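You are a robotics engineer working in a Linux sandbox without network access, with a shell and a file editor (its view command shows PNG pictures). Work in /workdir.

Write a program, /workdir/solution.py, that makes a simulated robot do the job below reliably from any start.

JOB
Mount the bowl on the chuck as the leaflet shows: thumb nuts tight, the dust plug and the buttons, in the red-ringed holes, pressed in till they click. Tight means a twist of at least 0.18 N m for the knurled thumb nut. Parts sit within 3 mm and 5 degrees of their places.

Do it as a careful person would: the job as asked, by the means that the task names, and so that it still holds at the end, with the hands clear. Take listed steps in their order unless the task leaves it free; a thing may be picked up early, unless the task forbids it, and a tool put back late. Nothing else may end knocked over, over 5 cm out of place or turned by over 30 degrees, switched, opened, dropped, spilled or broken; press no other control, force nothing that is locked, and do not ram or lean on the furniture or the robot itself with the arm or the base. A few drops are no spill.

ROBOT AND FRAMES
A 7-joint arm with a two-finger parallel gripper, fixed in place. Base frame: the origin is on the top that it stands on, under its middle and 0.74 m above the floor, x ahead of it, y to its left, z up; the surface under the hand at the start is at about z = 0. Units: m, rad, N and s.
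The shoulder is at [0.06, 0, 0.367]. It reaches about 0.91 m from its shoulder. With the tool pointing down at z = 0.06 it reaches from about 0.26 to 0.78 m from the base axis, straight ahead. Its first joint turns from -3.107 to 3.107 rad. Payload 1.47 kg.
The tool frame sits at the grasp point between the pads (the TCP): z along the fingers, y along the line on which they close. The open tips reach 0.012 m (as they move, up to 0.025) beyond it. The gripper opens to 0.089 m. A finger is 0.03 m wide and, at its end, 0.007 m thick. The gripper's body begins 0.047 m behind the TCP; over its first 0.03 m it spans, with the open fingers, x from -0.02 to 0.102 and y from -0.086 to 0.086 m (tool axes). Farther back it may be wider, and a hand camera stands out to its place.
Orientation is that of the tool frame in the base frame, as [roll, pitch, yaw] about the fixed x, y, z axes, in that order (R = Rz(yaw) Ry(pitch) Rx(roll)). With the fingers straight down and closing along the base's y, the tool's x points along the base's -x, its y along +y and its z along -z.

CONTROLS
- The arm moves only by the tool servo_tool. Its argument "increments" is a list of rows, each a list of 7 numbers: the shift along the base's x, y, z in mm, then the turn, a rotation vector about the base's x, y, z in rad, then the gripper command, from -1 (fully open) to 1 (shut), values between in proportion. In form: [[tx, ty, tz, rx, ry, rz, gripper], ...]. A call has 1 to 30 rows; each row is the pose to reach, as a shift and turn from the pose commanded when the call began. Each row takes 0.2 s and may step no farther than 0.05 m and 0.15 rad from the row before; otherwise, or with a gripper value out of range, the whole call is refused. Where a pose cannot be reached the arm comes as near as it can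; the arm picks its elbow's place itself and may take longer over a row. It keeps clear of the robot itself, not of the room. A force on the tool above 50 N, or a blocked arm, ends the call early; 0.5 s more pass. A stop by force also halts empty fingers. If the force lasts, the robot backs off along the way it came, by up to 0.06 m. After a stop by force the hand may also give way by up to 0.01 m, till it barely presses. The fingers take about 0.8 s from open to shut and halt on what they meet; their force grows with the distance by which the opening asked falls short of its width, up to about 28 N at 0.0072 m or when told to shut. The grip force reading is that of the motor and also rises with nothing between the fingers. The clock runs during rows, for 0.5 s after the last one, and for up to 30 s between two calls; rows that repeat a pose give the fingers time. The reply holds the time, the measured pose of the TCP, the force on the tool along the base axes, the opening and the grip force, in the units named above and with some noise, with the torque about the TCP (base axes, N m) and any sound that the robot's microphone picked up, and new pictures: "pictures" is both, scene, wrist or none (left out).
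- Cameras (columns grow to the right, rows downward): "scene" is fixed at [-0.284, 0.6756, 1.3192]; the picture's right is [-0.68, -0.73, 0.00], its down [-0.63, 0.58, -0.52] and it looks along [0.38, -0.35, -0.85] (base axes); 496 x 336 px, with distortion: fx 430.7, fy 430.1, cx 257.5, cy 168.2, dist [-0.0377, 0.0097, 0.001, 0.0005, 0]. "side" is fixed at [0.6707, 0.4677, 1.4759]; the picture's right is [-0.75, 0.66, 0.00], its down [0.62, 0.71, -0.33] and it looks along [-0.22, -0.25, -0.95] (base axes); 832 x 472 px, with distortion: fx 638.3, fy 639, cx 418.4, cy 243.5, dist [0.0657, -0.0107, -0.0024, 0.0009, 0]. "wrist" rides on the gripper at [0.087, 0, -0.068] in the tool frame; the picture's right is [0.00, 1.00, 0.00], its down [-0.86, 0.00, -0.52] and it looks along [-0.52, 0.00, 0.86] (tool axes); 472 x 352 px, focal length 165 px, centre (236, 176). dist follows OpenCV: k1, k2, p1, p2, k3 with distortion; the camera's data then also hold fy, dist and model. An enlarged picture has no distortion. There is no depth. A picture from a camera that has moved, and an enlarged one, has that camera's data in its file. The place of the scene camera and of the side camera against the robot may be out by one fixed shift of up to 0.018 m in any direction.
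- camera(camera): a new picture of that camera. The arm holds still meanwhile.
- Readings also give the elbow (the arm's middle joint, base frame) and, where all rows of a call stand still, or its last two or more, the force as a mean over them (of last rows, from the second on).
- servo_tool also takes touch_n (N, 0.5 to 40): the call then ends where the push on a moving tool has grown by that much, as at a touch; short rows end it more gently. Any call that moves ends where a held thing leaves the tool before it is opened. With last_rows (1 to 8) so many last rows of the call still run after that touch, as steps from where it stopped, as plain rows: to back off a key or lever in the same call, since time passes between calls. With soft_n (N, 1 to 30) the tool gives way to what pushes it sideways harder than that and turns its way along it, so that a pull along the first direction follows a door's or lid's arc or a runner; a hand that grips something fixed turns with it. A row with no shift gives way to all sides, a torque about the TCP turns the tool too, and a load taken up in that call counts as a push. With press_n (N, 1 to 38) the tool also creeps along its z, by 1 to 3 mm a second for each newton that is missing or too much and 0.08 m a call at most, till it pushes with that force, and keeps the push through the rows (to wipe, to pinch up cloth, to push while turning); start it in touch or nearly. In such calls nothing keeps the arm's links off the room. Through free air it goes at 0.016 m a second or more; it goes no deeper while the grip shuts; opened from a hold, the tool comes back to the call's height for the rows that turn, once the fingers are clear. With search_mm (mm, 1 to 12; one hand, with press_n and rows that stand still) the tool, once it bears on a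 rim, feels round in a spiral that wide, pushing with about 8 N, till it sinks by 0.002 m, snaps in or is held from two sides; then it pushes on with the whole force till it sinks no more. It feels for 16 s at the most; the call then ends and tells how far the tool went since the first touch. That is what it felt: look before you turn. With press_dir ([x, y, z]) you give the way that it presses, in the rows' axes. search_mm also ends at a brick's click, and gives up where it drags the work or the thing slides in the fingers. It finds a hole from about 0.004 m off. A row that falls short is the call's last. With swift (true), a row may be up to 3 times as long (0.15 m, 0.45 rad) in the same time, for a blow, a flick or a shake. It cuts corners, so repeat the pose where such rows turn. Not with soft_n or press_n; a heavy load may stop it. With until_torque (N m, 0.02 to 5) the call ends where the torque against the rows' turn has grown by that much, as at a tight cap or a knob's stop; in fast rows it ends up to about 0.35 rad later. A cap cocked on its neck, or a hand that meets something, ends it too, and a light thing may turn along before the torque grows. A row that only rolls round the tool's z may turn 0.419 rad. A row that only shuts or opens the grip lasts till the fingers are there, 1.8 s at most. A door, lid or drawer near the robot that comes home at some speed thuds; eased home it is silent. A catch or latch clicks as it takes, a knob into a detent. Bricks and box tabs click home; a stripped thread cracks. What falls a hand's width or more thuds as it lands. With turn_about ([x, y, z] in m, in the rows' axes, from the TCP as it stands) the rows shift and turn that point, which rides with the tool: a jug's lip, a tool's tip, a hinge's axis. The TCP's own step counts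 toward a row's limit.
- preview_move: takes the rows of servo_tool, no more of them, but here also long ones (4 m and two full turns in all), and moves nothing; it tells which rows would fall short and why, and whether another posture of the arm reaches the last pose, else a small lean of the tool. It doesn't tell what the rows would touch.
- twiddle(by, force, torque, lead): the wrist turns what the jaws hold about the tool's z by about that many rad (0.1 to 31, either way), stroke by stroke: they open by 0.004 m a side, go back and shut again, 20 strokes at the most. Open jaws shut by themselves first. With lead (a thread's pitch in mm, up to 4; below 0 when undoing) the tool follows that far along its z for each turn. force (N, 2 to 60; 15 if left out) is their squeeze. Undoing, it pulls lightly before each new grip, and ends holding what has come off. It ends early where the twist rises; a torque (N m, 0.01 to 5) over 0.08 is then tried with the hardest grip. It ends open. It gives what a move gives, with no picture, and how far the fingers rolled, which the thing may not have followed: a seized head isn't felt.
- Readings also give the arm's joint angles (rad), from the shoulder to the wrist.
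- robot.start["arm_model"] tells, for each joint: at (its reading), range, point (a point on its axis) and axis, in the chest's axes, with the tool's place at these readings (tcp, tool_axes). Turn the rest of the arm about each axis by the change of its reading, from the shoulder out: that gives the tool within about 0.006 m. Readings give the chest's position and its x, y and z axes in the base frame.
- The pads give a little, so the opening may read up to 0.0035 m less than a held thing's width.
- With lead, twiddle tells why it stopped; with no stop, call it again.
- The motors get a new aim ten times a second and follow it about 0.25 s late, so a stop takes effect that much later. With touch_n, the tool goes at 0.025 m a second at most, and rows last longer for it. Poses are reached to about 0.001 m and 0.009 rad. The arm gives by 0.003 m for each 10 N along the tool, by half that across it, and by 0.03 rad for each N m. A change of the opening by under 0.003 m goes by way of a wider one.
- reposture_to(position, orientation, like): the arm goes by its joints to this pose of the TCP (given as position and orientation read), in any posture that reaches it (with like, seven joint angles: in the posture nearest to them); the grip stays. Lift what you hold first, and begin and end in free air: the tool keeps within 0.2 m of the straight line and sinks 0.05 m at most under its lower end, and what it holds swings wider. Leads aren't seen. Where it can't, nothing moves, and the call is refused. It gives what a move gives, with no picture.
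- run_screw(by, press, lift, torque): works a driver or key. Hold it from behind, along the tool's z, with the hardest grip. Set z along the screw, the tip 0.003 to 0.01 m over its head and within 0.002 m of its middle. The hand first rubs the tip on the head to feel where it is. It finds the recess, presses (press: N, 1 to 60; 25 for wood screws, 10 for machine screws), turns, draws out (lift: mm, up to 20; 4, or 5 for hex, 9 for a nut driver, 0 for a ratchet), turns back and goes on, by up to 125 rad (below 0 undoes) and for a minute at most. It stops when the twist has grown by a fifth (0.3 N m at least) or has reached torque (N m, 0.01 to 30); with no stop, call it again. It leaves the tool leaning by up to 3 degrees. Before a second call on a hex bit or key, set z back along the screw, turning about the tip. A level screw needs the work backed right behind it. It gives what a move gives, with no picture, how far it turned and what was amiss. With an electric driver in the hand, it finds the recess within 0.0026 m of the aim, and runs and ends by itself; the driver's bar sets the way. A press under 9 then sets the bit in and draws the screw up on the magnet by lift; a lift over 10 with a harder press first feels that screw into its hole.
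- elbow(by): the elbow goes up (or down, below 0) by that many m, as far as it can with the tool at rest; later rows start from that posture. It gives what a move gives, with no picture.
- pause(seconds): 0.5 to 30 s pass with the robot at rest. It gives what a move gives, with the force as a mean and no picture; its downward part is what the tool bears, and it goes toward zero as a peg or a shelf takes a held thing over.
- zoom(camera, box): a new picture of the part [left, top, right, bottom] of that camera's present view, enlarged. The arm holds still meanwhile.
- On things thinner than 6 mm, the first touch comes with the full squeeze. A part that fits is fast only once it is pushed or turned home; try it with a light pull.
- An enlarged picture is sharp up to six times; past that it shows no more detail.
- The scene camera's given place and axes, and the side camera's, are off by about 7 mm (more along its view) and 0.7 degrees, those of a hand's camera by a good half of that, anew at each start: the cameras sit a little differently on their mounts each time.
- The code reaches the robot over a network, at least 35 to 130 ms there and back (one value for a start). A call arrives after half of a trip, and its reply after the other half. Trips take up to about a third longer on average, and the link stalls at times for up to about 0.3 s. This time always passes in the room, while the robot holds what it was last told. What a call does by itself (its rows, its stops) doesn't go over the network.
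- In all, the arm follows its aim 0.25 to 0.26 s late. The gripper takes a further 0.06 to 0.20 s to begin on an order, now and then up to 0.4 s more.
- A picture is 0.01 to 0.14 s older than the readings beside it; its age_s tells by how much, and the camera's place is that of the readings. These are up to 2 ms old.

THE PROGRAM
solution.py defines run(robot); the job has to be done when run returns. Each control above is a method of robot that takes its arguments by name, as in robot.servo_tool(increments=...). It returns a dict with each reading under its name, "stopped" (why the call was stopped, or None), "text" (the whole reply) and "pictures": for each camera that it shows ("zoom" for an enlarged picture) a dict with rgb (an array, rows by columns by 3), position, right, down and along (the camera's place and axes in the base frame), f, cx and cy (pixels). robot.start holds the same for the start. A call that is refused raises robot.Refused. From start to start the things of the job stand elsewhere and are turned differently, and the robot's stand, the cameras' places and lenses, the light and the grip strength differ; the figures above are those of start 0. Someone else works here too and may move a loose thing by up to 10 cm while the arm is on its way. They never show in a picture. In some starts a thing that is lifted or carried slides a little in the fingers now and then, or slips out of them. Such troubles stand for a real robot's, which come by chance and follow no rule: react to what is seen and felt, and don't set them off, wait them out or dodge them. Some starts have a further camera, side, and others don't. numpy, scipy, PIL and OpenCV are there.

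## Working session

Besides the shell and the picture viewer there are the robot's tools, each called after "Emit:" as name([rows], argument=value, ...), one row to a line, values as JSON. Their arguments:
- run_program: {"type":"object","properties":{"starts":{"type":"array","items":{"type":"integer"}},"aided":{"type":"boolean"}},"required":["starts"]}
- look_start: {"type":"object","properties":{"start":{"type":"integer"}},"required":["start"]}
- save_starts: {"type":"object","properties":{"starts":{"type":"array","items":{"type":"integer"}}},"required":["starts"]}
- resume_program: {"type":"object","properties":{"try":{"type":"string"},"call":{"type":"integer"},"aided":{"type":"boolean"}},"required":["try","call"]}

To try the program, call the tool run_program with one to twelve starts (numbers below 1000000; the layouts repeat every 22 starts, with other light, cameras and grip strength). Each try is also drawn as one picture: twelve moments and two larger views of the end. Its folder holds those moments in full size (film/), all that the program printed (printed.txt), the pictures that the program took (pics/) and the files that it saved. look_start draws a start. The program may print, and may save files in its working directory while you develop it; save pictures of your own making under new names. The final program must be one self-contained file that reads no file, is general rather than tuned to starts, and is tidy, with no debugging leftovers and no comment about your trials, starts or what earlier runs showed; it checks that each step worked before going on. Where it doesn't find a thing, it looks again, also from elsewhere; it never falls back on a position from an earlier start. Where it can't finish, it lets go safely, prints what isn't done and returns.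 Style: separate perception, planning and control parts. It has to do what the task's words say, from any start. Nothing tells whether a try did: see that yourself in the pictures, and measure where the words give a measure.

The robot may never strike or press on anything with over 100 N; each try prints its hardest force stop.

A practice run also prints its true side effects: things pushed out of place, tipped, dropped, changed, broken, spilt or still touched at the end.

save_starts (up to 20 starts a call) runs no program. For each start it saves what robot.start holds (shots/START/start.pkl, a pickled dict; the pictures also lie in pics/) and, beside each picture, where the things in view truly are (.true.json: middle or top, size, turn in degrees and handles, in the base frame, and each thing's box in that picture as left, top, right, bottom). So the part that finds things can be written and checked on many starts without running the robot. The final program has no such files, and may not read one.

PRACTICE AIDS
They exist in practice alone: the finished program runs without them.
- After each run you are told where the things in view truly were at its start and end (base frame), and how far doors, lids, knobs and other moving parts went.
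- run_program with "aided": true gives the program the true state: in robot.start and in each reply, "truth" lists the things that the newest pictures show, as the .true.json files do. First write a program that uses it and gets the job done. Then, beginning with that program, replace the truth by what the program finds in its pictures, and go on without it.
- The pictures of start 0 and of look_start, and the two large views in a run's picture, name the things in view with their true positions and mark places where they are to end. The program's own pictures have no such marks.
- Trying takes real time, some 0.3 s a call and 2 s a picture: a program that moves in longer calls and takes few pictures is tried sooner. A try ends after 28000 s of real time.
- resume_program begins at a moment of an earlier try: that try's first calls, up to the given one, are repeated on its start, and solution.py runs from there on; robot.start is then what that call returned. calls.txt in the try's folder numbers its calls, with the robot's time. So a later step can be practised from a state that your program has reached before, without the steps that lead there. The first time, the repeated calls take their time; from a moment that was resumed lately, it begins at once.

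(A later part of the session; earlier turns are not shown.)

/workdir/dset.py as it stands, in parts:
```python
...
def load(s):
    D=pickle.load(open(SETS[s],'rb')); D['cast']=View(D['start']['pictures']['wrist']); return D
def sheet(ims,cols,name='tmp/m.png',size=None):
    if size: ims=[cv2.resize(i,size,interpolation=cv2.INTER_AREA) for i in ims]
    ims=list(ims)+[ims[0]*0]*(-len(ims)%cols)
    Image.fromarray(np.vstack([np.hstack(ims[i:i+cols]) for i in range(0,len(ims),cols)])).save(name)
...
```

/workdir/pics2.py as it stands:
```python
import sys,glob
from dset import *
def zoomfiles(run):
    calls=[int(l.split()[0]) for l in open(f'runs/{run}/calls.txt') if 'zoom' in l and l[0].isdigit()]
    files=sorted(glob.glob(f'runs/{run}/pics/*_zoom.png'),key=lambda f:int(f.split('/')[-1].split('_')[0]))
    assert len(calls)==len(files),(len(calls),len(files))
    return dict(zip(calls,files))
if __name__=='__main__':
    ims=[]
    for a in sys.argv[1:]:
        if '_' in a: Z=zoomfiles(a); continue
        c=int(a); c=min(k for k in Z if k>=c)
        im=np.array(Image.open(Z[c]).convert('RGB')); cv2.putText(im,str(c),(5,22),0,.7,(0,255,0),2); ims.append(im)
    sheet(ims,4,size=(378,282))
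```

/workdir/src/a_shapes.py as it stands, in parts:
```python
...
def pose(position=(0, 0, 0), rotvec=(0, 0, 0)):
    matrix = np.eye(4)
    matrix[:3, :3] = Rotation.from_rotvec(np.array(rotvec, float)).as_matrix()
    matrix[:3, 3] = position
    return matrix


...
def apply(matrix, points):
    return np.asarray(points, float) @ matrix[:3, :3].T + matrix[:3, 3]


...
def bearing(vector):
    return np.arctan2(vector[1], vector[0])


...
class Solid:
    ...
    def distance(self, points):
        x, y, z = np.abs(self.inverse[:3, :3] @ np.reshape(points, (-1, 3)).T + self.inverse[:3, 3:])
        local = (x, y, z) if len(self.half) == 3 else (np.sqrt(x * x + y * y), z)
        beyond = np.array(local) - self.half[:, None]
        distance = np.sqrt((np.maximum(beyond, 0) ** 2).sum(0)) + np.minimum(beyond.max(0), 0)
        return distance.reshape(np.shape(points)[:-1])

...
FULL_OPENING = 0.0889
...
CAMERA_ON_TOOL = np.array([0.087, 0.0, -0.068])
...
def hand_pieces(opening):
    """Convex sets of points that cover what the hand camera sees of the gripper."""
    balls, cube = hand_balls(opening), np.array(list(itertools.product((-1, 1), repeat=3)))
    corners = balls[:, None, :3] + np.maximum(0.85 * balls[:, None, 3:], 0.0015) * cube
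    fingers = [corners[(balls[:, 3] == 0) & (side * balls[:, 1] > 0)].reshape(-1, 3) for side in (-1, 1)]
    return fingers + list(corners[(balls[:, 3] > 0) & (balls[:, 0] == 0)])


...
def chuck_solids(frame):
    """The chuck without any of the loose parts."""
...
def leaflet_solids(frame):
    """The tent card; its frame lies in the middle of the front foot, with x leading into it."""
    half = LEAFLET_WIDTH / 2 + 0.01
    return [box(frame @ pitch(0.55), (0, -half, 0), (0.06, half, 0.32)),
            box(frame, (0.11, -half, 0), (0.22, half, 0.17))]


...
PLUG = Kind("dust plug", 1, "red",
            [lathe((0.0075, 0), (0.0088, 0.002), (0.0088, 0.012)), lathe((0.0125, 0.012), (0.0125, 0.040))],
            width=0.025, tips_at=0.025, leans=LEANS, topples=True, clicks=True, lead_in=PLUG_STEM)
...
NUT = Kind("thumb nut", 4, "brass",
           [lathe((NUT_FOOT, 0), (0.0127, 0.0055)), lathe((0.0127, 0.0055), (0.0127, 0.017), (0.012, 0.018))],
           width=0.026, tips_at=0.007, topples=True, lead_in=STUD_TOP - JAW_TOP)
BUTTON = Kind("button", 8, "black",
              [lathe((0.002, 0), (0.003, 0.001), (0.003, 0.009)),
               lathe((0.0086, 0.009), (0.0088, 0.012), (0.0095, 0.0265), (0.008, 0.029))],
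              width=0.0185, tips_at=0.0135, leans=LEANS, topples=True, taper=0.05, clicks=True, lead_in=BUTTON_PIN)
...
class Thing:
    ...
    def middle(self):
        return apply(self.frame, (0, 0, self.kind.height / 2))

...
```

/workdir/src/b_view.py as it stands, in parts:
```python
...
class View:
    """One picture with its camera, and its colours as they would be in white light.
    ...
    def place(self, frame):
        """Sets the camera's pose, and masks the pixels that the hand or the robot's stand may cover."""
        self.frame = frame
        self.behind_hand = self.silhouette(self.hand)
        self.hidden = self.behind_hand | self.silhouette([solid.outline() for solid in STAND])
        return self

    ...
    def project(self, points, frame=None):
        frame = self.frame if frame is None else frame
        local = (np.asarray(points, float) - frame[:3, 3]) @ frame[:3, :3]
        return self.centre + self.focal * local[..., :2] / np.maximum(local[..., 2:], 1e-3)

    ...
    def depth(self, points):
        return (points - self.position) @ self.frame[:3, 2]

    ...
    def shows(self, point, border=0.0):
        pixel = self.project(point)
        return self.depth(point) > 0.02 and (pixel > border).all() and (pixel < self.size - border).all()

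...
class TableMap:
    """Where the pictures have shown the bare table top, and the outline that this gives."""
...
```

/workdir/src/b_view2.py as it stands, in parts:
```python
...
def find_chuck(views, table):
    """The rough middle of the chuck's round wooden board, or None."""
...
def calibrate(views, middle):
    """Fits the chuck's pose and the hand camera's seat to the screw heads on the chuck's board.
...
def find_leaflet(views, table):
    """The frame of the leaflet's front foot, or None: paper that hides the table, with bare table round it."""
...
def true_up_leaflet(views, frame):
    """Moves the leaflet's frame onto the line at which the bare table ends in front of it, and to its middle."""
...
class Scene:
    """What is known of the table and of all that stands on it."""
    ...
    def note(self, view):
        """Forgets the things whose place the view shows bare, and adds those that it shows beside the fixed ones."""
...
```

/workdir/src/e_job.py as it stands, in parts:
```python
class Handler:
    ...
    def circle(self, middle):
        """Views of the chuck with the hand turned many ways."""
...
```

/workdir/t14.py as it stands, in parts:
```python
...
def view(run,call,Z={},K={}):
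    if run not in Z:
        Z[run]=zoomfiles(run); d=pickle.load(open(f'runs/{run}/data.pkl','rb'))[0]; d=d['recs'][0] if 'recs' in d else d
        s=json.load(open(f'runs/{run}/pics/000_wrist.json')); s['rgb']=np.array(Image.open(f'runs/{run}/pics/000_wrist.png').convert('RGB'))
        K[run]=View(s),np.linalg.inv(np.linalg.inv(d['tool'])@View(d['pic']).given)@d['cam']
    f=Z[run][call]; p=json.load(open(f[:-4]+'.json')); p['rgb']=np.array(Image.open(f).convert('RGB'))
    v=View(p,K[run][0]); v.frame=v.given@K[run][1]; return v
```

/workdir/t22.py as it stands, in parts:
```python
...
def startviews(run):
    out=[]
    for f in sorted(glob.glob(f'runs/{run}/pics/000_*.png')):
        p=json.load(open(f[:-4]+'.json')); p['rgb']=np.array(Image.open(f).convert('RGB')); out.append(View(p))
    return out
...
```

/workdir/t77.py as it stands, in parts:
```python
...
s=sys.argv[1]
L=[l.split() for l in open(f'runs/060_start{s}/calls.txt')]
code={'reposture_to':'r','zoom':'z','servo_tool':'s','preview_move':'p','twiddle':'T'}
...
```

```bash
cd /workdir && cat src/b_view2.py
```

```text
def spots(view, image, frame, radius, leeway, least=0.6, bore=0.0):
    """Round spots, or rings with a bore, in which the image is higher than around them, in the frame's xy plane.

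    Gives (likeness, middle) of those within the leeway of the frame's origin, the best first."""
    step, margin = radius / 8, 13
    points = level_grid(frame, leeway + margin * step, step)
    ticks = np.arange(-margin, margin + 1)
    outward = np.hypot(*np.meshgrid(ticks, ticks))
    disc = np.clip((9 - outward) / 2, 0, 1) - np.clip((bore / step + 1 - outward) / 2, 0, 1) * (bore > 0)
    likeness = cv2.matchTemplate(view.sample(image, points), disc.astype(np.float32), cv2.TM_CCOEFF_NORMED)
    shown = view.sample(~view.behind_hand, points) > 0.99
    shown = cv2.erode(shown.astype(np.uint8), np.ones((19, 19)))[margin:-margin, margin:-margin] > 0
    peaks = (likeness == cv2.dilate(likeness, np.ones((9, 9)))) & (likeness > least) & shown
    found = []
    for row, column in np.argwhere(peaks[1:-1, 1:-1]) + 1:
        offset = peak_offset(likeness, row, column) * step
        found.append((likeness[row, column], points[row + margin, column + margin] + frame[:3, :2] @ offset))
    return sorted(found, key=lambda spot: -spot[0])


def find_chuck(views, table):
    """The rough middle of the chuck's round wooden board, or None."""
    points = table.points + BOARD_TOP * UP
    seen = np.sum([view.sample(~view.hidden, points) for view in views], 0)
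    wood = np.sum([view.sample(view.surfaces["wood"], points) for view in views], 0)
    wood = wood / np.maximum(seen, 1) * (table.inside(points) > 0)
    radius = np.linalg.norm(level_grid(shift(), 0.16, table.STEP), axis=-1)
    board, around = (radius > 0.07) & (radius < 0.12), (radius > 0.13) & (radius < 0.15)
    score = cv2.filter2D(wood, -1, board / board.sum() - around / around.sum())
    return points[np.unravel_index(score.argmax(), score.shape)][:2] if score.max() > 0.55 else None


def calibrate(views, middle):
    """Fits the chuck's pose and the hand camera's seat to the screw heads on the chuck's board.

    Gives the chuck's frame (x along a slide) and the correction of the camera, or None."""
    sightings = []
    for view in views:
        metal = view.rgb[..., 2].astype(float) - view.rgb[..., 0]
        for _, point in spots(view, metal, shift(*middle, BOARD_TOP), SCREW_HEAD, 0.13, 0.7):
            if abs(np.linalg.norm(point[:2] - middle) - SCREW_CIRCLE) < 0.016:
                sightings.append((view, view.project(point), bearing(point[:2] - middle)))
    if len(sightings) < 10:
        return None
    angles = np.array([angle for *_, angle in sightings])
    first = np.angle(np.exp(4j * angles).sum()) / 4
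    quarters = np.round((angles - first) / (np.pi / 2)) * np.pi / 2

    def misfit(values):
        seat = pose(values[:3], values[3:6])
        heads = np.c_[values[6:8] + polar(SCREW_CIRCLE, values[9] + quarters), np.full(len(angles), values[8])]
        errors = [view.project(head, view.given @ seat) - pixel for (view, pixel, _), head in zip(sightings, heads)]
        return np.r_[np.ravel(errors), values[:6] * 10, (values[8] - BOARD_TOP) * 100]

    fit = least_squares(misfit, [0, 0, 0, 0, 0, 0, *middle, BOARD_TOP, first], loss="cauchy", f_scale=0.5,
                        x_scale=0.001)
    errors = np.linalg.norm(fit.fun[:2 * len(angles)].reshape(-1, 2), axis=1)
    if (errors < 0.8).sum() < 10:
        return None
    return shift(*fit.x[6:8]) @ spin(fit.x[9] - np.pi / 4), pose(fit.x[:3], fit.x[3:6])


def find_leaflet(views, table):
    """The frame of the leaflet's front foot, or None: paper that hides the table, with bare table round it."""
    paper = np.any([view.sample(view.surfaces["steel"] & ~view.hidden, table.points) > 0.5 for view in views], 0)
    on_table = table.inside(table.points) > 0
    evidence = np.where(table.bare, -1.0, np.where(paper, 1.0, 0.5) * on_table).astype(np.float32)
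    grid, best = level_grid(shift(), 0.28, table.STEP), (0.6, None)
    for heading in np.radians(np.arange(0, 360, 2)):
        depth, across, _ = np.moveaxis(np.abs(apply(spin(-heading) @ shift(*-polar(0.08, heading)), grid)), -1, 0)
        front = apply(spin(-heading), grid)[..., 0] < 0.08
        card = (depth < 0.08) & (across < LEAFLET_WIDTH / 2 - 0.005)
        around = (depth < 0.1) & (across < LEAFLET_WIDTH / 2 + 0.015) & front & ~card
        score = cv2.filter2D(evidence, -1, 0.7 * card / card.sum() - 0.3 * around / around.sum())
        score[(table.points[..., :2] - ARM_FOOT) @ polar(1, heading) < 0.3] = -1
        if score.max() > best[0]:
            best = score.max(), shift(*table.points[np.unravel_index(score.argmax(), score.shape)]) @ spin(heading)
    return best[1]


def true_up_leaflet(views, frame):
    """Moves the leaflet's frame onto the line at which the bare table ends in front of it, and to its middle."""
    views = [view for view in views if (view.position - frame[:3, 3]) @ frame[:3, 0] < -0.03]

    def is_bare(along, across):
        points = apply(frame, np.stack(np.broadcast_arrays(along, across[:, None], 0.0), -1))
        return sum((view.sample(view.table, points) for view in views), np.zeros(points.shape[:2])) > 0.5

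    along, across = np.linspace(-0.04, 0.04, 81), np.linspace(-0.16, 0.16, 17)
    bare = is_bare(along, across)
    ends = -0.04 + 0.001 * bare.sum(1)
    rows = bare[:, :10].all(1) & ~bare[:, -10:].any(1) & (np.abs(ends - np.median(ends)) < 0.012)
    if rows.sum() < 6:
        return frame
    slope, offset = np.polyfit(across[rows], ends[rows], 1)
    frame = frame @ shift(offset) @ spin(-slope)
    across = np.linspace(0.15, 0.3, 76)
    left, right = (across[is_bare(0.006, side * across).argmax()] for side in (1, -1))
    return frame @ shift(y=(left - right) / 2) if abs(left + right - LEAFLET_WIDTH) < 0.04 else frame


Fit = collections.namedtuple("Fit", "thing area match")


def fit_silhouette(views, guess, stance, headings, leeway, step):
    """Fits a thing's outline to the views, trying each heading at all places near the guess.

    The fit's area is what the outline covers of the thing's colour, less what it covers of the bare table;
    its match is that as a share of what the views show of the outline, 1 at best."""
    kind = guess.kind
    centre = guess.spot[:3, 3] + UP * min(kind.height, 0.03) / 2
    half = np.hypot(kind.radius, kind.height / 2) + 0.7 * kind.height
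    points = level_grid(shift(*centre), half + leeway, step)
    size, fits = 2 * round(half / step) + 1, []
    maps = [view.sample((view.likeness(kind.surface) - view.lit_table) * ~view.hidden, points) for view in views]
    shown = [view.sample(~view.hidden, points) for view in views]
    for heading in headings:
        trial = Thing(kind, shift(*guess.spot[:3, 3]) @ spin(heading), stance)
        shadows = [fill((size, size), [(view.on_level(view.project(piece), centre[2]) - centre)[:, :2] / step
                                       + size // 2 for piece in trial.pieces()]) for view in views]
        score = sum(cv2.matchTemplate(weights, shadow, cv2.TM_CCORR) for weights, shadow in zip(maps, shadows))
        score = cv2.GaussianBlur(score, (0, 0), 1.0)
        row, column = np.unravel_index(score.argmax(), score.shape)
        offset = (column, row) + peak_offset(score, row, column) - (len(score) - 1) / 2
        trial.spot = shift(*offset * step) @ trial.spot
        seen = sum((shadow * np.maximum(mask[row:row + size, column:column + size], 0.4)).sum()
                   for mask, shadow in zip(shown, shadows))
        fits.append(Fit(trial, score.max() * step ** 2, score.max() / seen))
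    return max(fits, key=lambda fit: fit.area)


def measure(views, guess, leeway, fine=True):
    """Finds the place and the stance of a thing near the guess; gives a Thing and its match."""
    kind, step = guess.kind, guess.kind.radius / 25
    circle = np.radians(np.arange(0, 360, 10))
    fits = [fit_silhouette(views, guess, "upright", [0] if kind.is_round else circle, leeway, step)]
    if kind.topples:
        lying = fit_silhouette(views, guess, "lying", circle[::2], leeway, step)
        fits += [lying, fit_silhouette(views, lying.thing, "lying", [lying.thing.heading + np.pi], 0.005, step)]
        if kind is not NUT:
            fits.append(fit_silhouette(views, guess, "inverted", [0], leeway, step))

    def refined(fit):
        for spread in (0.17, 0.04) if fine else (0.09,):
            thing = fit.thing
            turns = np.zeros(1) if kind.is_round and thing.stance != "lying" else np.linspace(-spread, spread, 7)
            fit = fit_silhouette(views, thing, thing.stance, thing.heading + turns, 6 * step,
                                 min(step / 2, 0.0005) if fine else step)
        return fit

    most = max(fit.area for fit in fits)
    rivals = [refined(fit) for fit in fits if fit.area >= most - 0.1 * abs(most)]
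    thing, _, match = max(rivals, key=lambda fit: fit.area)
    if kind is NUT and thing.stance == "upright" and fine:
        top = thing.spot @ shift(z=NUT.height)
        bores = [(view, bore) for view in views for _, bore in spots(view, -view.light, top, NUT_BORE, 0.009, 0.6)[:1]]
        thing.askew = any(np.linalg.norm(bore - top[:3, 3]) > 0.0032 for _, bore in bores)
        if not thing.askew and any(shows_cone(view, bore) for view, bore in bores):
            thing, _, match = refined(Fit(replace(thing, stance="inverted"), 0, 0))
    thing.blur = min(view.pixel_size(thing.middle) for view in views)
    return thing, match


def shows_cone(view, bore):
    """Whether a standing nut has its cone up: the flat round its bore then ends early, in an edge or at the table."""
    def around(radius, angles):
        return bore + np.c_[polar(radius, angles), np.zeros(len(angles))]

    circle, behind = np.radians(np.arange(0, 360, 10)), bearing(bore - view.position) + np.linspace(-0.5, 0.5, 9)
    inner, outer = view.sample(view.light, [around(NUT_FOOT - 0.001, circle), around(NUT_FOOT + 0.001, circle)])
    return np.median(np.abs(inner - outer)) > 0.18 or view.sample(view.table, [around(0.011, behind)]).mean() > 0.3


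def detect(view, table):
    """The loose things that a view shows on the table."""
    things = []
    for kind in KINDS:
        mask = view.surfaces[kind.surface]
        if kind is BUTTON:
            mask = mask | view.surfaces["steel"]
        mask = opened(mask & ~view.hidden, 3)
        count, labels, stats, centres = cv2.connectedComponentsWithStats(mask.astype(np.uint8))
        for label in range(1, count):
            area, pixel = stats[label, cv2.CC_STAT_AREA], centres[label] + 0.5
            point = view.on_level(pixel, kind.height / 2)
            if area < 12 or table.inside(point) < 0.005 or not 0.3 < area / disc_area(view, point, kind) < 4:
                continue
            thing = Thing(kind, shift(*point[:2]), blur=view.pixel_size(point))
            expected, blob = view.silhouette(thing.pieces()).sum(), labels == label
            rim = widened(blob, 4) & ~widened(blob, 2)
            least = 0.4 if kind.topples or kind is JAW else 0.6
            if not least < area / expected < 2.2 or view.table[rim].mean() < 0.35:
                continue
            if kind is BUTTON and np.median(view.light[blob]) > -0.2:
                continue
            if not view.shows(point, min(0.8 * kind.radius, 0.03) / thing.blur):
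                continue
            if not kind.topples:
                thing, match = measure([view], thing, 0.04, fine=False)
                if match < 0.62:
                    continue
            things.append(thing)
    return things


def disc_area(view, point, kind):
    return np.pi * (0.8 * kind.radius / view.pixel_size(point)) ** 2


def find_perched(views, kind, scene, frame, reach, without=None):
    """A small part that lies on top of other things within reach of the frame's origin, or None.

    It is the free place, close over some solid, that has the part's colour in the views that can see it."""
    step = 0.004
    cells = level_grid(shift(*frame[:2, 3]), reach + 0.03, step) + np.arange(0, 0.145, step)[:, None, None, None] * UP
    alike = [thing for thing in scene.things + scene.mounted if thing.kind is kind and thing is not without]

    def room_to(solids):
        near = [solid for solid in solids if solid.distance(cells[::6, ::6, ::6]).min() < 0.02]
        return np.min([solid.distance(cells) for solid in near] + [np.ones(cells.shape[:-1])], 0)

    room = room_to(scene.solids(without))
    room_to_alike = room_to(solid for thing in alike for solid in thing.solids())
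    supported = np.any([np.roll(room, levels, 0) < 0.002 for levels in range(2, 6)], 0)
    room = np.minimum(room, room_to(STAND))
    within = (np.linalg.norm(cells[..., :2] - frame[:2, 3], axis=-1) < reach) & (cells[..., 2] > 0.018)
    points = cells[supported & within & (room > 0.007) & (room_to_alike > 0.008)]
    if not len(points):
        return None

    def meets(blocked, directions, distances):
        passed = points + distances[:, None, None] * directions
        indices = np.round((passed - cells[0, 0, 0]) / step).astype(int)[..., ::-1]
        indices = np.clip(indices + 1, 0, np.array(room.shape) + 1)
        return np.pad(blocked, 1)[tuple(np.moveaxis(indices, -1, 0))].any(0)

    ayes, noes = np.zeros((2, len(points)))
    for view in views:
        sights = view.sight(points)
        size = max(3, round(0.012 / view.pixel_size(points.mean(0))))
        coloured = cv2.blur(view.unmistakable[kind.surface].astype(np.float32), (size, size))
        colour = view.sample(coloured, points[None])[0]
        seen = view.sample(~(view.hidden if kind is BUTTON else view.behind_hand), points[None])[0] > 0.99
        seen &= ~meets(room < 0.002, -sights, np.arange(0.006, 0.2, 0.006))
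        ayes += seen * (colour > 0.5) * colour * ~meets(room_to_alike < 0.005, sights, np.arange(0, 0.12, 0.008))
        noes += seen * np.maximum(1 - colour / 0.5, 0)
    scores = ayes - 2 * noes
    if scores.max() < 2.4:
        return None
    best = points[(scores > 0.8 * scores.max()) & (np.linalg.norm(points - points[scores.argmax()], axis=1) < 0.02)]
    return Thing(kind, shift(*best.mean(0) - kind.waist * UP), blur=0.0, perched=True)


def red_rings(view, jaw, leeway):
    """The middles of the red rings that show on a jaw with about this frame."""
    redness = np.clip(view.red, 0.1, 0.6)
    rings = []
    for hole in RED_HOLES:
        found = spots(view, redness, jaw @ shift(*hole), RING_RADIUS, leeway, bore=HOLE_RADIUS + 0.0005)
        rings.append(found[0][1] if found else None)
    return rings


def shows_mounted(view, seat):
    """Whether the view shows a round part on its seat. A button is known by the steel cap in its top."""
    if seat.kind is BUTTON:
        return bool(spots(view, view.light, seat.frame @ shift(z=BUTTON.height), BUTTON_CAP, 0.005, 0.7))
    fit = fit_silhouette([view], seat, "upright", [0], 0.008, seat.kind.radius / 40)
    return fit.match > 0.7 and np.linalg.norm(fit.thing.middle - seat.middle) < 0.003


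class Scene:
    """What is known of the table and of all that stands on it."""

    def __init__(self, table, fixed):
        self.table, self.fixed = table, fixed
        self.things, self.mounted = [], []
        self.mistakes = []        # sightings that a closer look did not bear out

    def solids(self, without=None):
        others = [thing for thing in self.things + self.mounted if thing is not without]
        return self.fixed + [solid for thing in others for solid in thing.solids()]

    def loose(self, kind):
        return [thing for thing in self.things if thing.kind is kind]

    def note(self, view):
        """Forgets the things whose place the view shows bare, and adds those that it shows beside the fixed ones."""
        self.table.note(view)
        self.things = [thing for thing in self.things if bare_share(view, thing) < 0.7]
        known = self.fixed + [solid for thing in self.mounted for solid in thing.solids()]
        view.hidden = widened(view.hidden, 2) | view.silhouette([solid.outline() for solid in known])
        for new in detect(view, self.table):
            same = [thing for thing in self.things if thing.may_be(new)]
            if not same:
                new.failures = sum(mistake.may_be(new) for mistake in self.mistakes)
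                self.things.append(new)
            elif new.blur < same[0].blur:
                same[0].adopt(new)
        self.things = [thing for thing in self.things if not self.is_covered(thing)]

    def flat_things(self):
        return self.loose(PEG_BOARD) + self.loose(JAW)

    def may_be_perched(self, thing):
        """Whether a small part that seems to stand on the table may lie on the edge of a flat thing."""
        return thing.kind.topples and any(
            solid.distance(thing.middle) < 0.03 for flat in self.flat_things() for solid in flat.solids())

    def is_covered(self, thing):
        """Whether a small part cannot stand on the table where it seems to: it is glare, or it lies on top."""
        return thing.kind.topples and not thing.perched and any(
            flat.covers(thing.middle) for flat in self.flat_things())

    def unseen(self):
        """A mask over the table's map: places not seen bare, with no known thing on them."""
        points = self.table.points
        mask = ~self.table.bare & (self.table.inside(points) > 0.01)
        mask &= np.linalg.norm(points[..., :2] - ARM_FOOT, axis=-1) < 0.92
        for solid in self.solids() + STAND:
            mask[mask] = solid.distance(points[mask]) > 0.012
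        return opened(mask, 3)


def bare_share(view, thing):
    """How much of the thing's outline shows the bare table; 0 if the view can't tell."""
    if not view.shows(thing.middle, 5) or view.pixel_size(thing.middle) > thing.kind.radius / 4:
        return 0.0
    outline = view.silhouette(thing.pieces())
    return (view.lit_table & outline & ~view.hidden).sum() / max(outline.sum(), 1)


def slid(tool, amounts):
    """The motion of a part that slides between the pads: along the tool's x and z, and about its y."""
    return tool @ shift(amounts[0], 0, amounts[1]) @ PINCH @ pitch(amounts[2]) @ np.linalg.inv(tool @ PINCH)


def jaw_in_hand(view, tool, frame):
    """The frame of a held jaw, fitted to its red rings and the holes in its tongue; None if they don't show."""
    for sag in (0, 0.15, -0.15, 0.3, -0.3, 0.45, -0.45, 0.6, -0.6, 0.8, -0.8):
        guess = slid(tool, (0, 0, sag)) @ frame
        marks = list(zip(RED_HOLES, red_rings(view, guess, 0.012)))
        for hole in JAW_HOLES[:2]:
            found = spots(view, -view.light, guess @ shift(*hole), HOLE_RADIUS, 0.008, 0.7)
            marks += [(hole, point) for _, point in found[:1]]
        marks = [(hole, view.project(point)) for hole, point in marks if point is not None]
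        if len(marks) < 2:
            continue
        holes, pixels = map(np.array, zip(*marks))

        def misfit(amounts):
            errors = view.project(apply(slid(tool, amounts) @ frame, holes)) - pixels
            return np.r_[errors.ravel() * view.pixel_size(tool[:3, 3]), amounts * (0.3, 0.2, 0.003)]

        fit = least_squares(misfit, (0, 0, sag), x_scale=(0.001, 0.001, 0.02))
        if np.abs(fit.fun[:-3]).max() < 0.002:
            return slid(tool, fit.x) @ frame
    return None
```

```bash
cd /workdir && cat > t79.py <<'E'
"""leaflet estimate for final-build runs, drawn on the views"""
import sys,json,os
from dset import *
from pics2 import zoomfiles
def pic(f):
    d=json.load(open(f.replace('.png','.json'))); d['rgb']=np.array(Image.open(f).convert('RGB')); return d
def scene_views(run):
    Z=zoomfiles(run); fs=sorted(glob.glob(f'runs/{run}/pics/000_*.png'))
    start={f.split('_')[-1][:-4]:View(pic(f)) for f in fs}
    lens=start['wrist']; V=[]
    calls=sorted(Z); i=0
    while i+1<len(calls) and calls[i+1]==calls[i]+1 and abs(pic(Z[calls[i]])['f']/lens.focal[0]-1.68)<.02:
        V+=[View(pic(Z[c]),lens) for c in calls[i:i+2]]; i+=2
    C=[View(pic(Z[c]),lens) for c in calls[i:i+6]]
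    mount=pose(CAMERA_ON_TOOL); mount[:3,:3]=np.array([[0,1,0],[-.857,0,-.515],[-.515,0,.857]]).T
    for v in V+C:
        T=v.given@np.linalg.inv(mount); v.hand=[apply(T,x) for x in hand_pieces(FULL_OPENING)]; v.place(v.given)
    return list(start.values()),V,C
def estimate(run):
    S,V,C=scene_views(run); tm=TableMap(V)
    for v in S: tm.note(v)
    mid,L=find_chuck(V,tm),find_leaflet(V,tm)
    fit=calibrate(V+C,mid)
    for v in V+C: v.place(v.given@fit[1])
    return S,V,C,tm,L,true_up_leaflet(V+C,L),fit[0]
def draw(v,L,col,im):
    for a,b in (((0,-.225,0),(0,.225,0)),):
        P=v.project(apply(L,np.linspace(a,b,40))); ok=v.depth(apply(L,np.linspace(a,b,40)))>.02
        for p in P[ok]: cv2.circle(im,tuple(int(x) for x in p),2,col,-1)
if __name__=='__main__':
    run=sys.argv[1]; S,V,C,tm,L,L2,chuck=estimate(run)
    print(L[:2,3],np.degrees(bearing(L[:,0])),L2[:2,3],np.degrees(bearing(L2[:,0])),chuck[:2,3],len(V))
    out=[]
    for v in S+V+C:
        if not v.shows(L[:3,3],-150): continue
        im=v.rgb.copy(); draw(v,L,(255,0,0),im); draw(v,L2,(0,255,0),im); out.append(im)
    b=np.repeat(tm.bare[::-1,:,None],3,2).astype(np.uint8)*200; out.append(np.ascontiguousarray(b))
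    sheet(out,4,size=(400,300))
E
ls runs/060_start152/pics | head -5; python t79.py 060_start152
```

```text
000_scene.json
000_scene.png
000_side.json
000_side.png
000_wrist.json
[0.525 0.16 ] 0.0 [0.5239 0.163 ] 0.6235128947011903 [ 0.2799 -0.0307] 22
```

View /workdir/tmp/m.png

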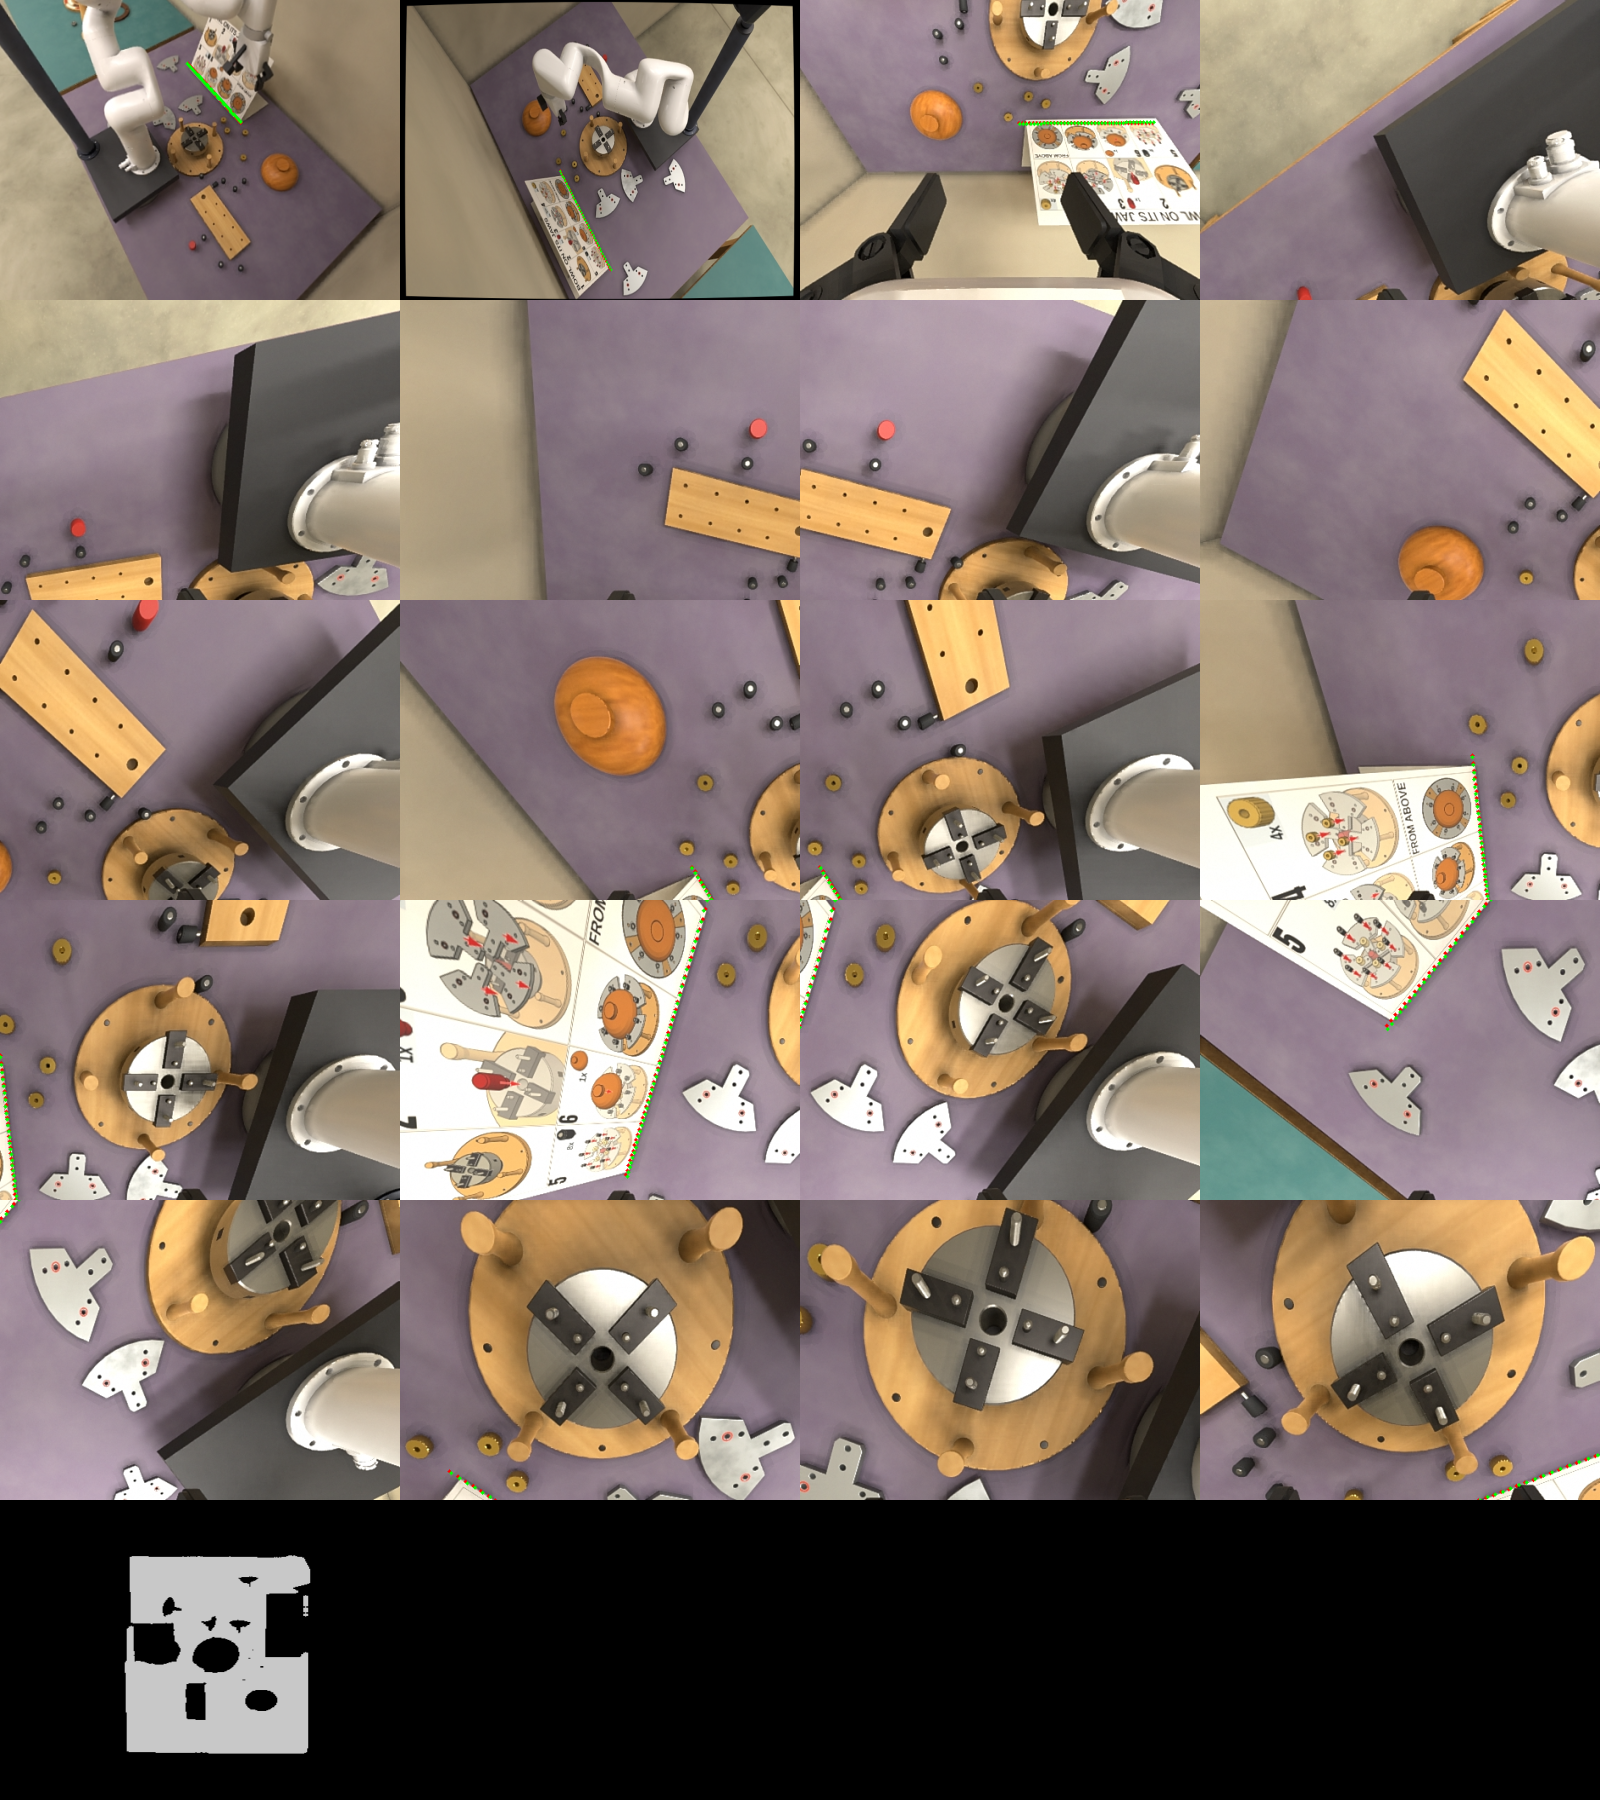

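```bash
cd /workdir && cat > t80.py <<'E'
import sys
from t79 import *
def later(run,lens,seat,lo=0):
    mount=pose(CAMERA_ON_TOOL); mount[:3,:3]=np.array([[0,1,0],[-.857,0,-.515],[-.515,0,.857]]).T
    for c,f in zoomfiles(run).items():
        if c<lo: continue
        v=View(pic(f),lens); T=v.given@np.linalg.inv(mount); v.hand=[apply(T,x) for x in hand_pieces(FULL_OPENING)]; v.place(v.given@seat); yield c,v
if __name__=='__main__':
    run=sys.argv[1]; S,V,C,tm,L,L2,chuck=estimate(run); seat=np.linalg.inv(V[0].given)@V[0].frame
    fixed=leaflet_solids(L2)+chuck_solids(chuck); tm=TableMap(V+C); out=[]
    for c,v in later(run,S[-1],seat):
        if c>int(sys.argv[2]): break
        if v.focal[0]>600: continue
        sc=Scene(tm,fixed); sc.note(v)
        for t in sc.things:
            d=min(s.distance(t.middle) for s in fixed[:2])
            if d<.03 and t.kind.topples:
                print(c,t.kind.name,t.middle[:2],'%.1f'%(d*1e3))
                im=v.rgb.copy(); im[v.hidden]=im[v.hidden]//2; cv2.circle(im,tuple(int(x) for x in v.project(t.middle)),12,(255,0,0),1); cv2.putText(im,'%d %.0f'%(c,d*1e3),(5,22),0,.7,(0,255,0),2)
                if d<.012: out.append(im)
    sheet(out[:12],4,size=(400,300))
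E
python t80.py 060_start152 260
```

```text
131 thumb nut [ 0.5252 -0.0018] 5.1
190 thumb nut [0.496  0.0927] 30.0
212 thumb nut [0.5237 0.0107] 6.3
218 thumb nut [0.5234 0.016 ] 6.5
230 thumb nut [0.5231 0.0481] 6.4
245 thumb nut [0.5235 0.0245] 6.3
257 thumb nut [0.4972 0.0876] 28.9
260 thumb nut [0.5233 0.0314] 6.4
```

View /workdir/tmp/m.png

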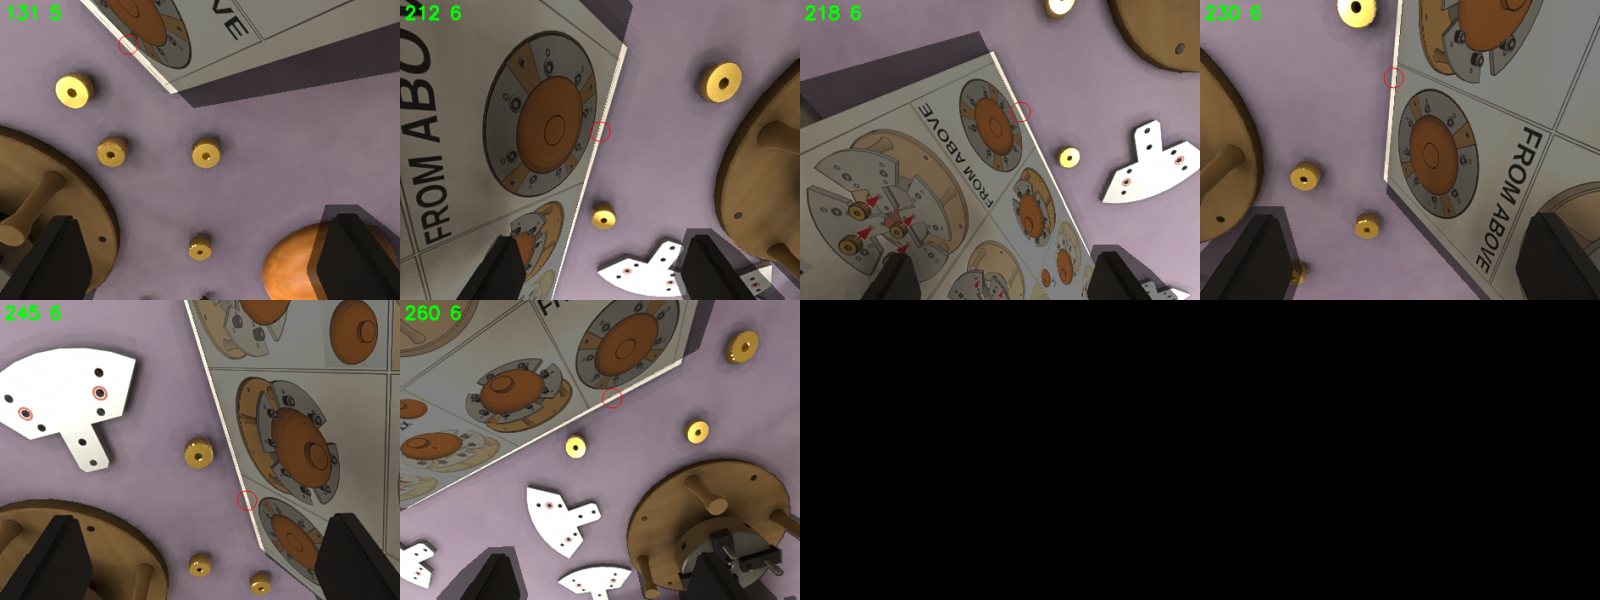

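```bash
cd /workdir && python - <<'E'
p='src/b_view2.py'; s=open(p).read()
s=s.replace("""            if not least < area / expected < 2.2 or view.table[rim].mean() < 0.35:
                continue
""","""            if not least < area / expected < 2.2 or view.table[rim].mean() < 0.35 or is_strip(blob):
                continue
""")
s=s.replace("""def disc_area(view, point, kind):""",'''def is_strip(blob):
    """Whether a blob is too long and thin for a part, as the edge of something larger is."""
    _, radius = cv2.minEnclosingCircle(np.argwhere(blob).astype(np.float32))
    return blob.sum() < 0.5 * radius ** 2


def disc_area(view, point, kind):''')
open(p,'w').write(s)
E
cat > t81.py <<'E'
import sys,dset
from t80 import *
from multiprocessing import Pool
def one(run):
    cv2.setNumThreads(1)
    try: S,V,C,tm,L,L2,chuck=estimate(run)
    except Exception as e: return run,None,[]
    seat=np.linalg.inv(V[0].given)@V[0].frame
    fixed=leaflet_solids(L2)+chuck_solids(chuck); tm=TableMap(V+C); out=[]; R=[]
    last=[]
    def spy(blob):
        _,r=cv2.minEnclosingCircle(np.argwhere(blob).astype(np.float32)); last.append((blob.sum()/r**2,np.argwhere(blob).mean(0)[::-1])); return False
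    dset.is_strip=spy; dset.KINDS=(PLUG,NUT,BUTTON)
    for c,v in later(run,S[-1],seat):
        if c>270: break
        if v.focal[0]>600: continue
        sc=Scene(tm,fixed); last.clear(); sc.note(v)
        for t in sc.things:
            k,px=min(last,key=lambda x:np.linalg.norm(x[1]-v.project(t.middle))); R.append(k)
            if k<.9:
                im=v.rgb.copy(); im[v.hidden]=im[v.hidden]//2; u,w=px.astype(int); im=cv2.copyMakeBorder(im,50,50,50,50,0)[w:w+100,u:u+100]
                im=cv2.resize(im,(130,130)); cv2.putText(im,'%s %s %.2f'%(run[-3:],t.kind.name[0],k),(2,12),0,.45,(0,255,0),1); out.append((k,im))
    return run,R,out
runs=[f'060_start{s}' for s in range(144,156)]+[f'057_start{s}' for s in range(132,144)]
with Pool(8) as p: res=p.map(one,runs)
R=np.concatenate([r for _,r,_ in res if r]); print([r for r,x,_ in res if x is None]); print(len(R),np.histogram(R,[0,.2,.3,.4,.5,.6,.7,.9,1.2,2,4])[0])
out=sorted([o for *_,x in res for o in x],key=lambda o:o[0]); sheet([o[1] for o in out[:72]],12)
E
nproc; time OMP_NUM_THREADS=1 OPENBLAS_NUM_THREADS=1 python t81.py
```

```text
2
[]
3592 [   9    0    3    2    5    6    4   36  680 2847]
real	1m32.348s
user	2m57.518s
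sys	0m4.485s
```

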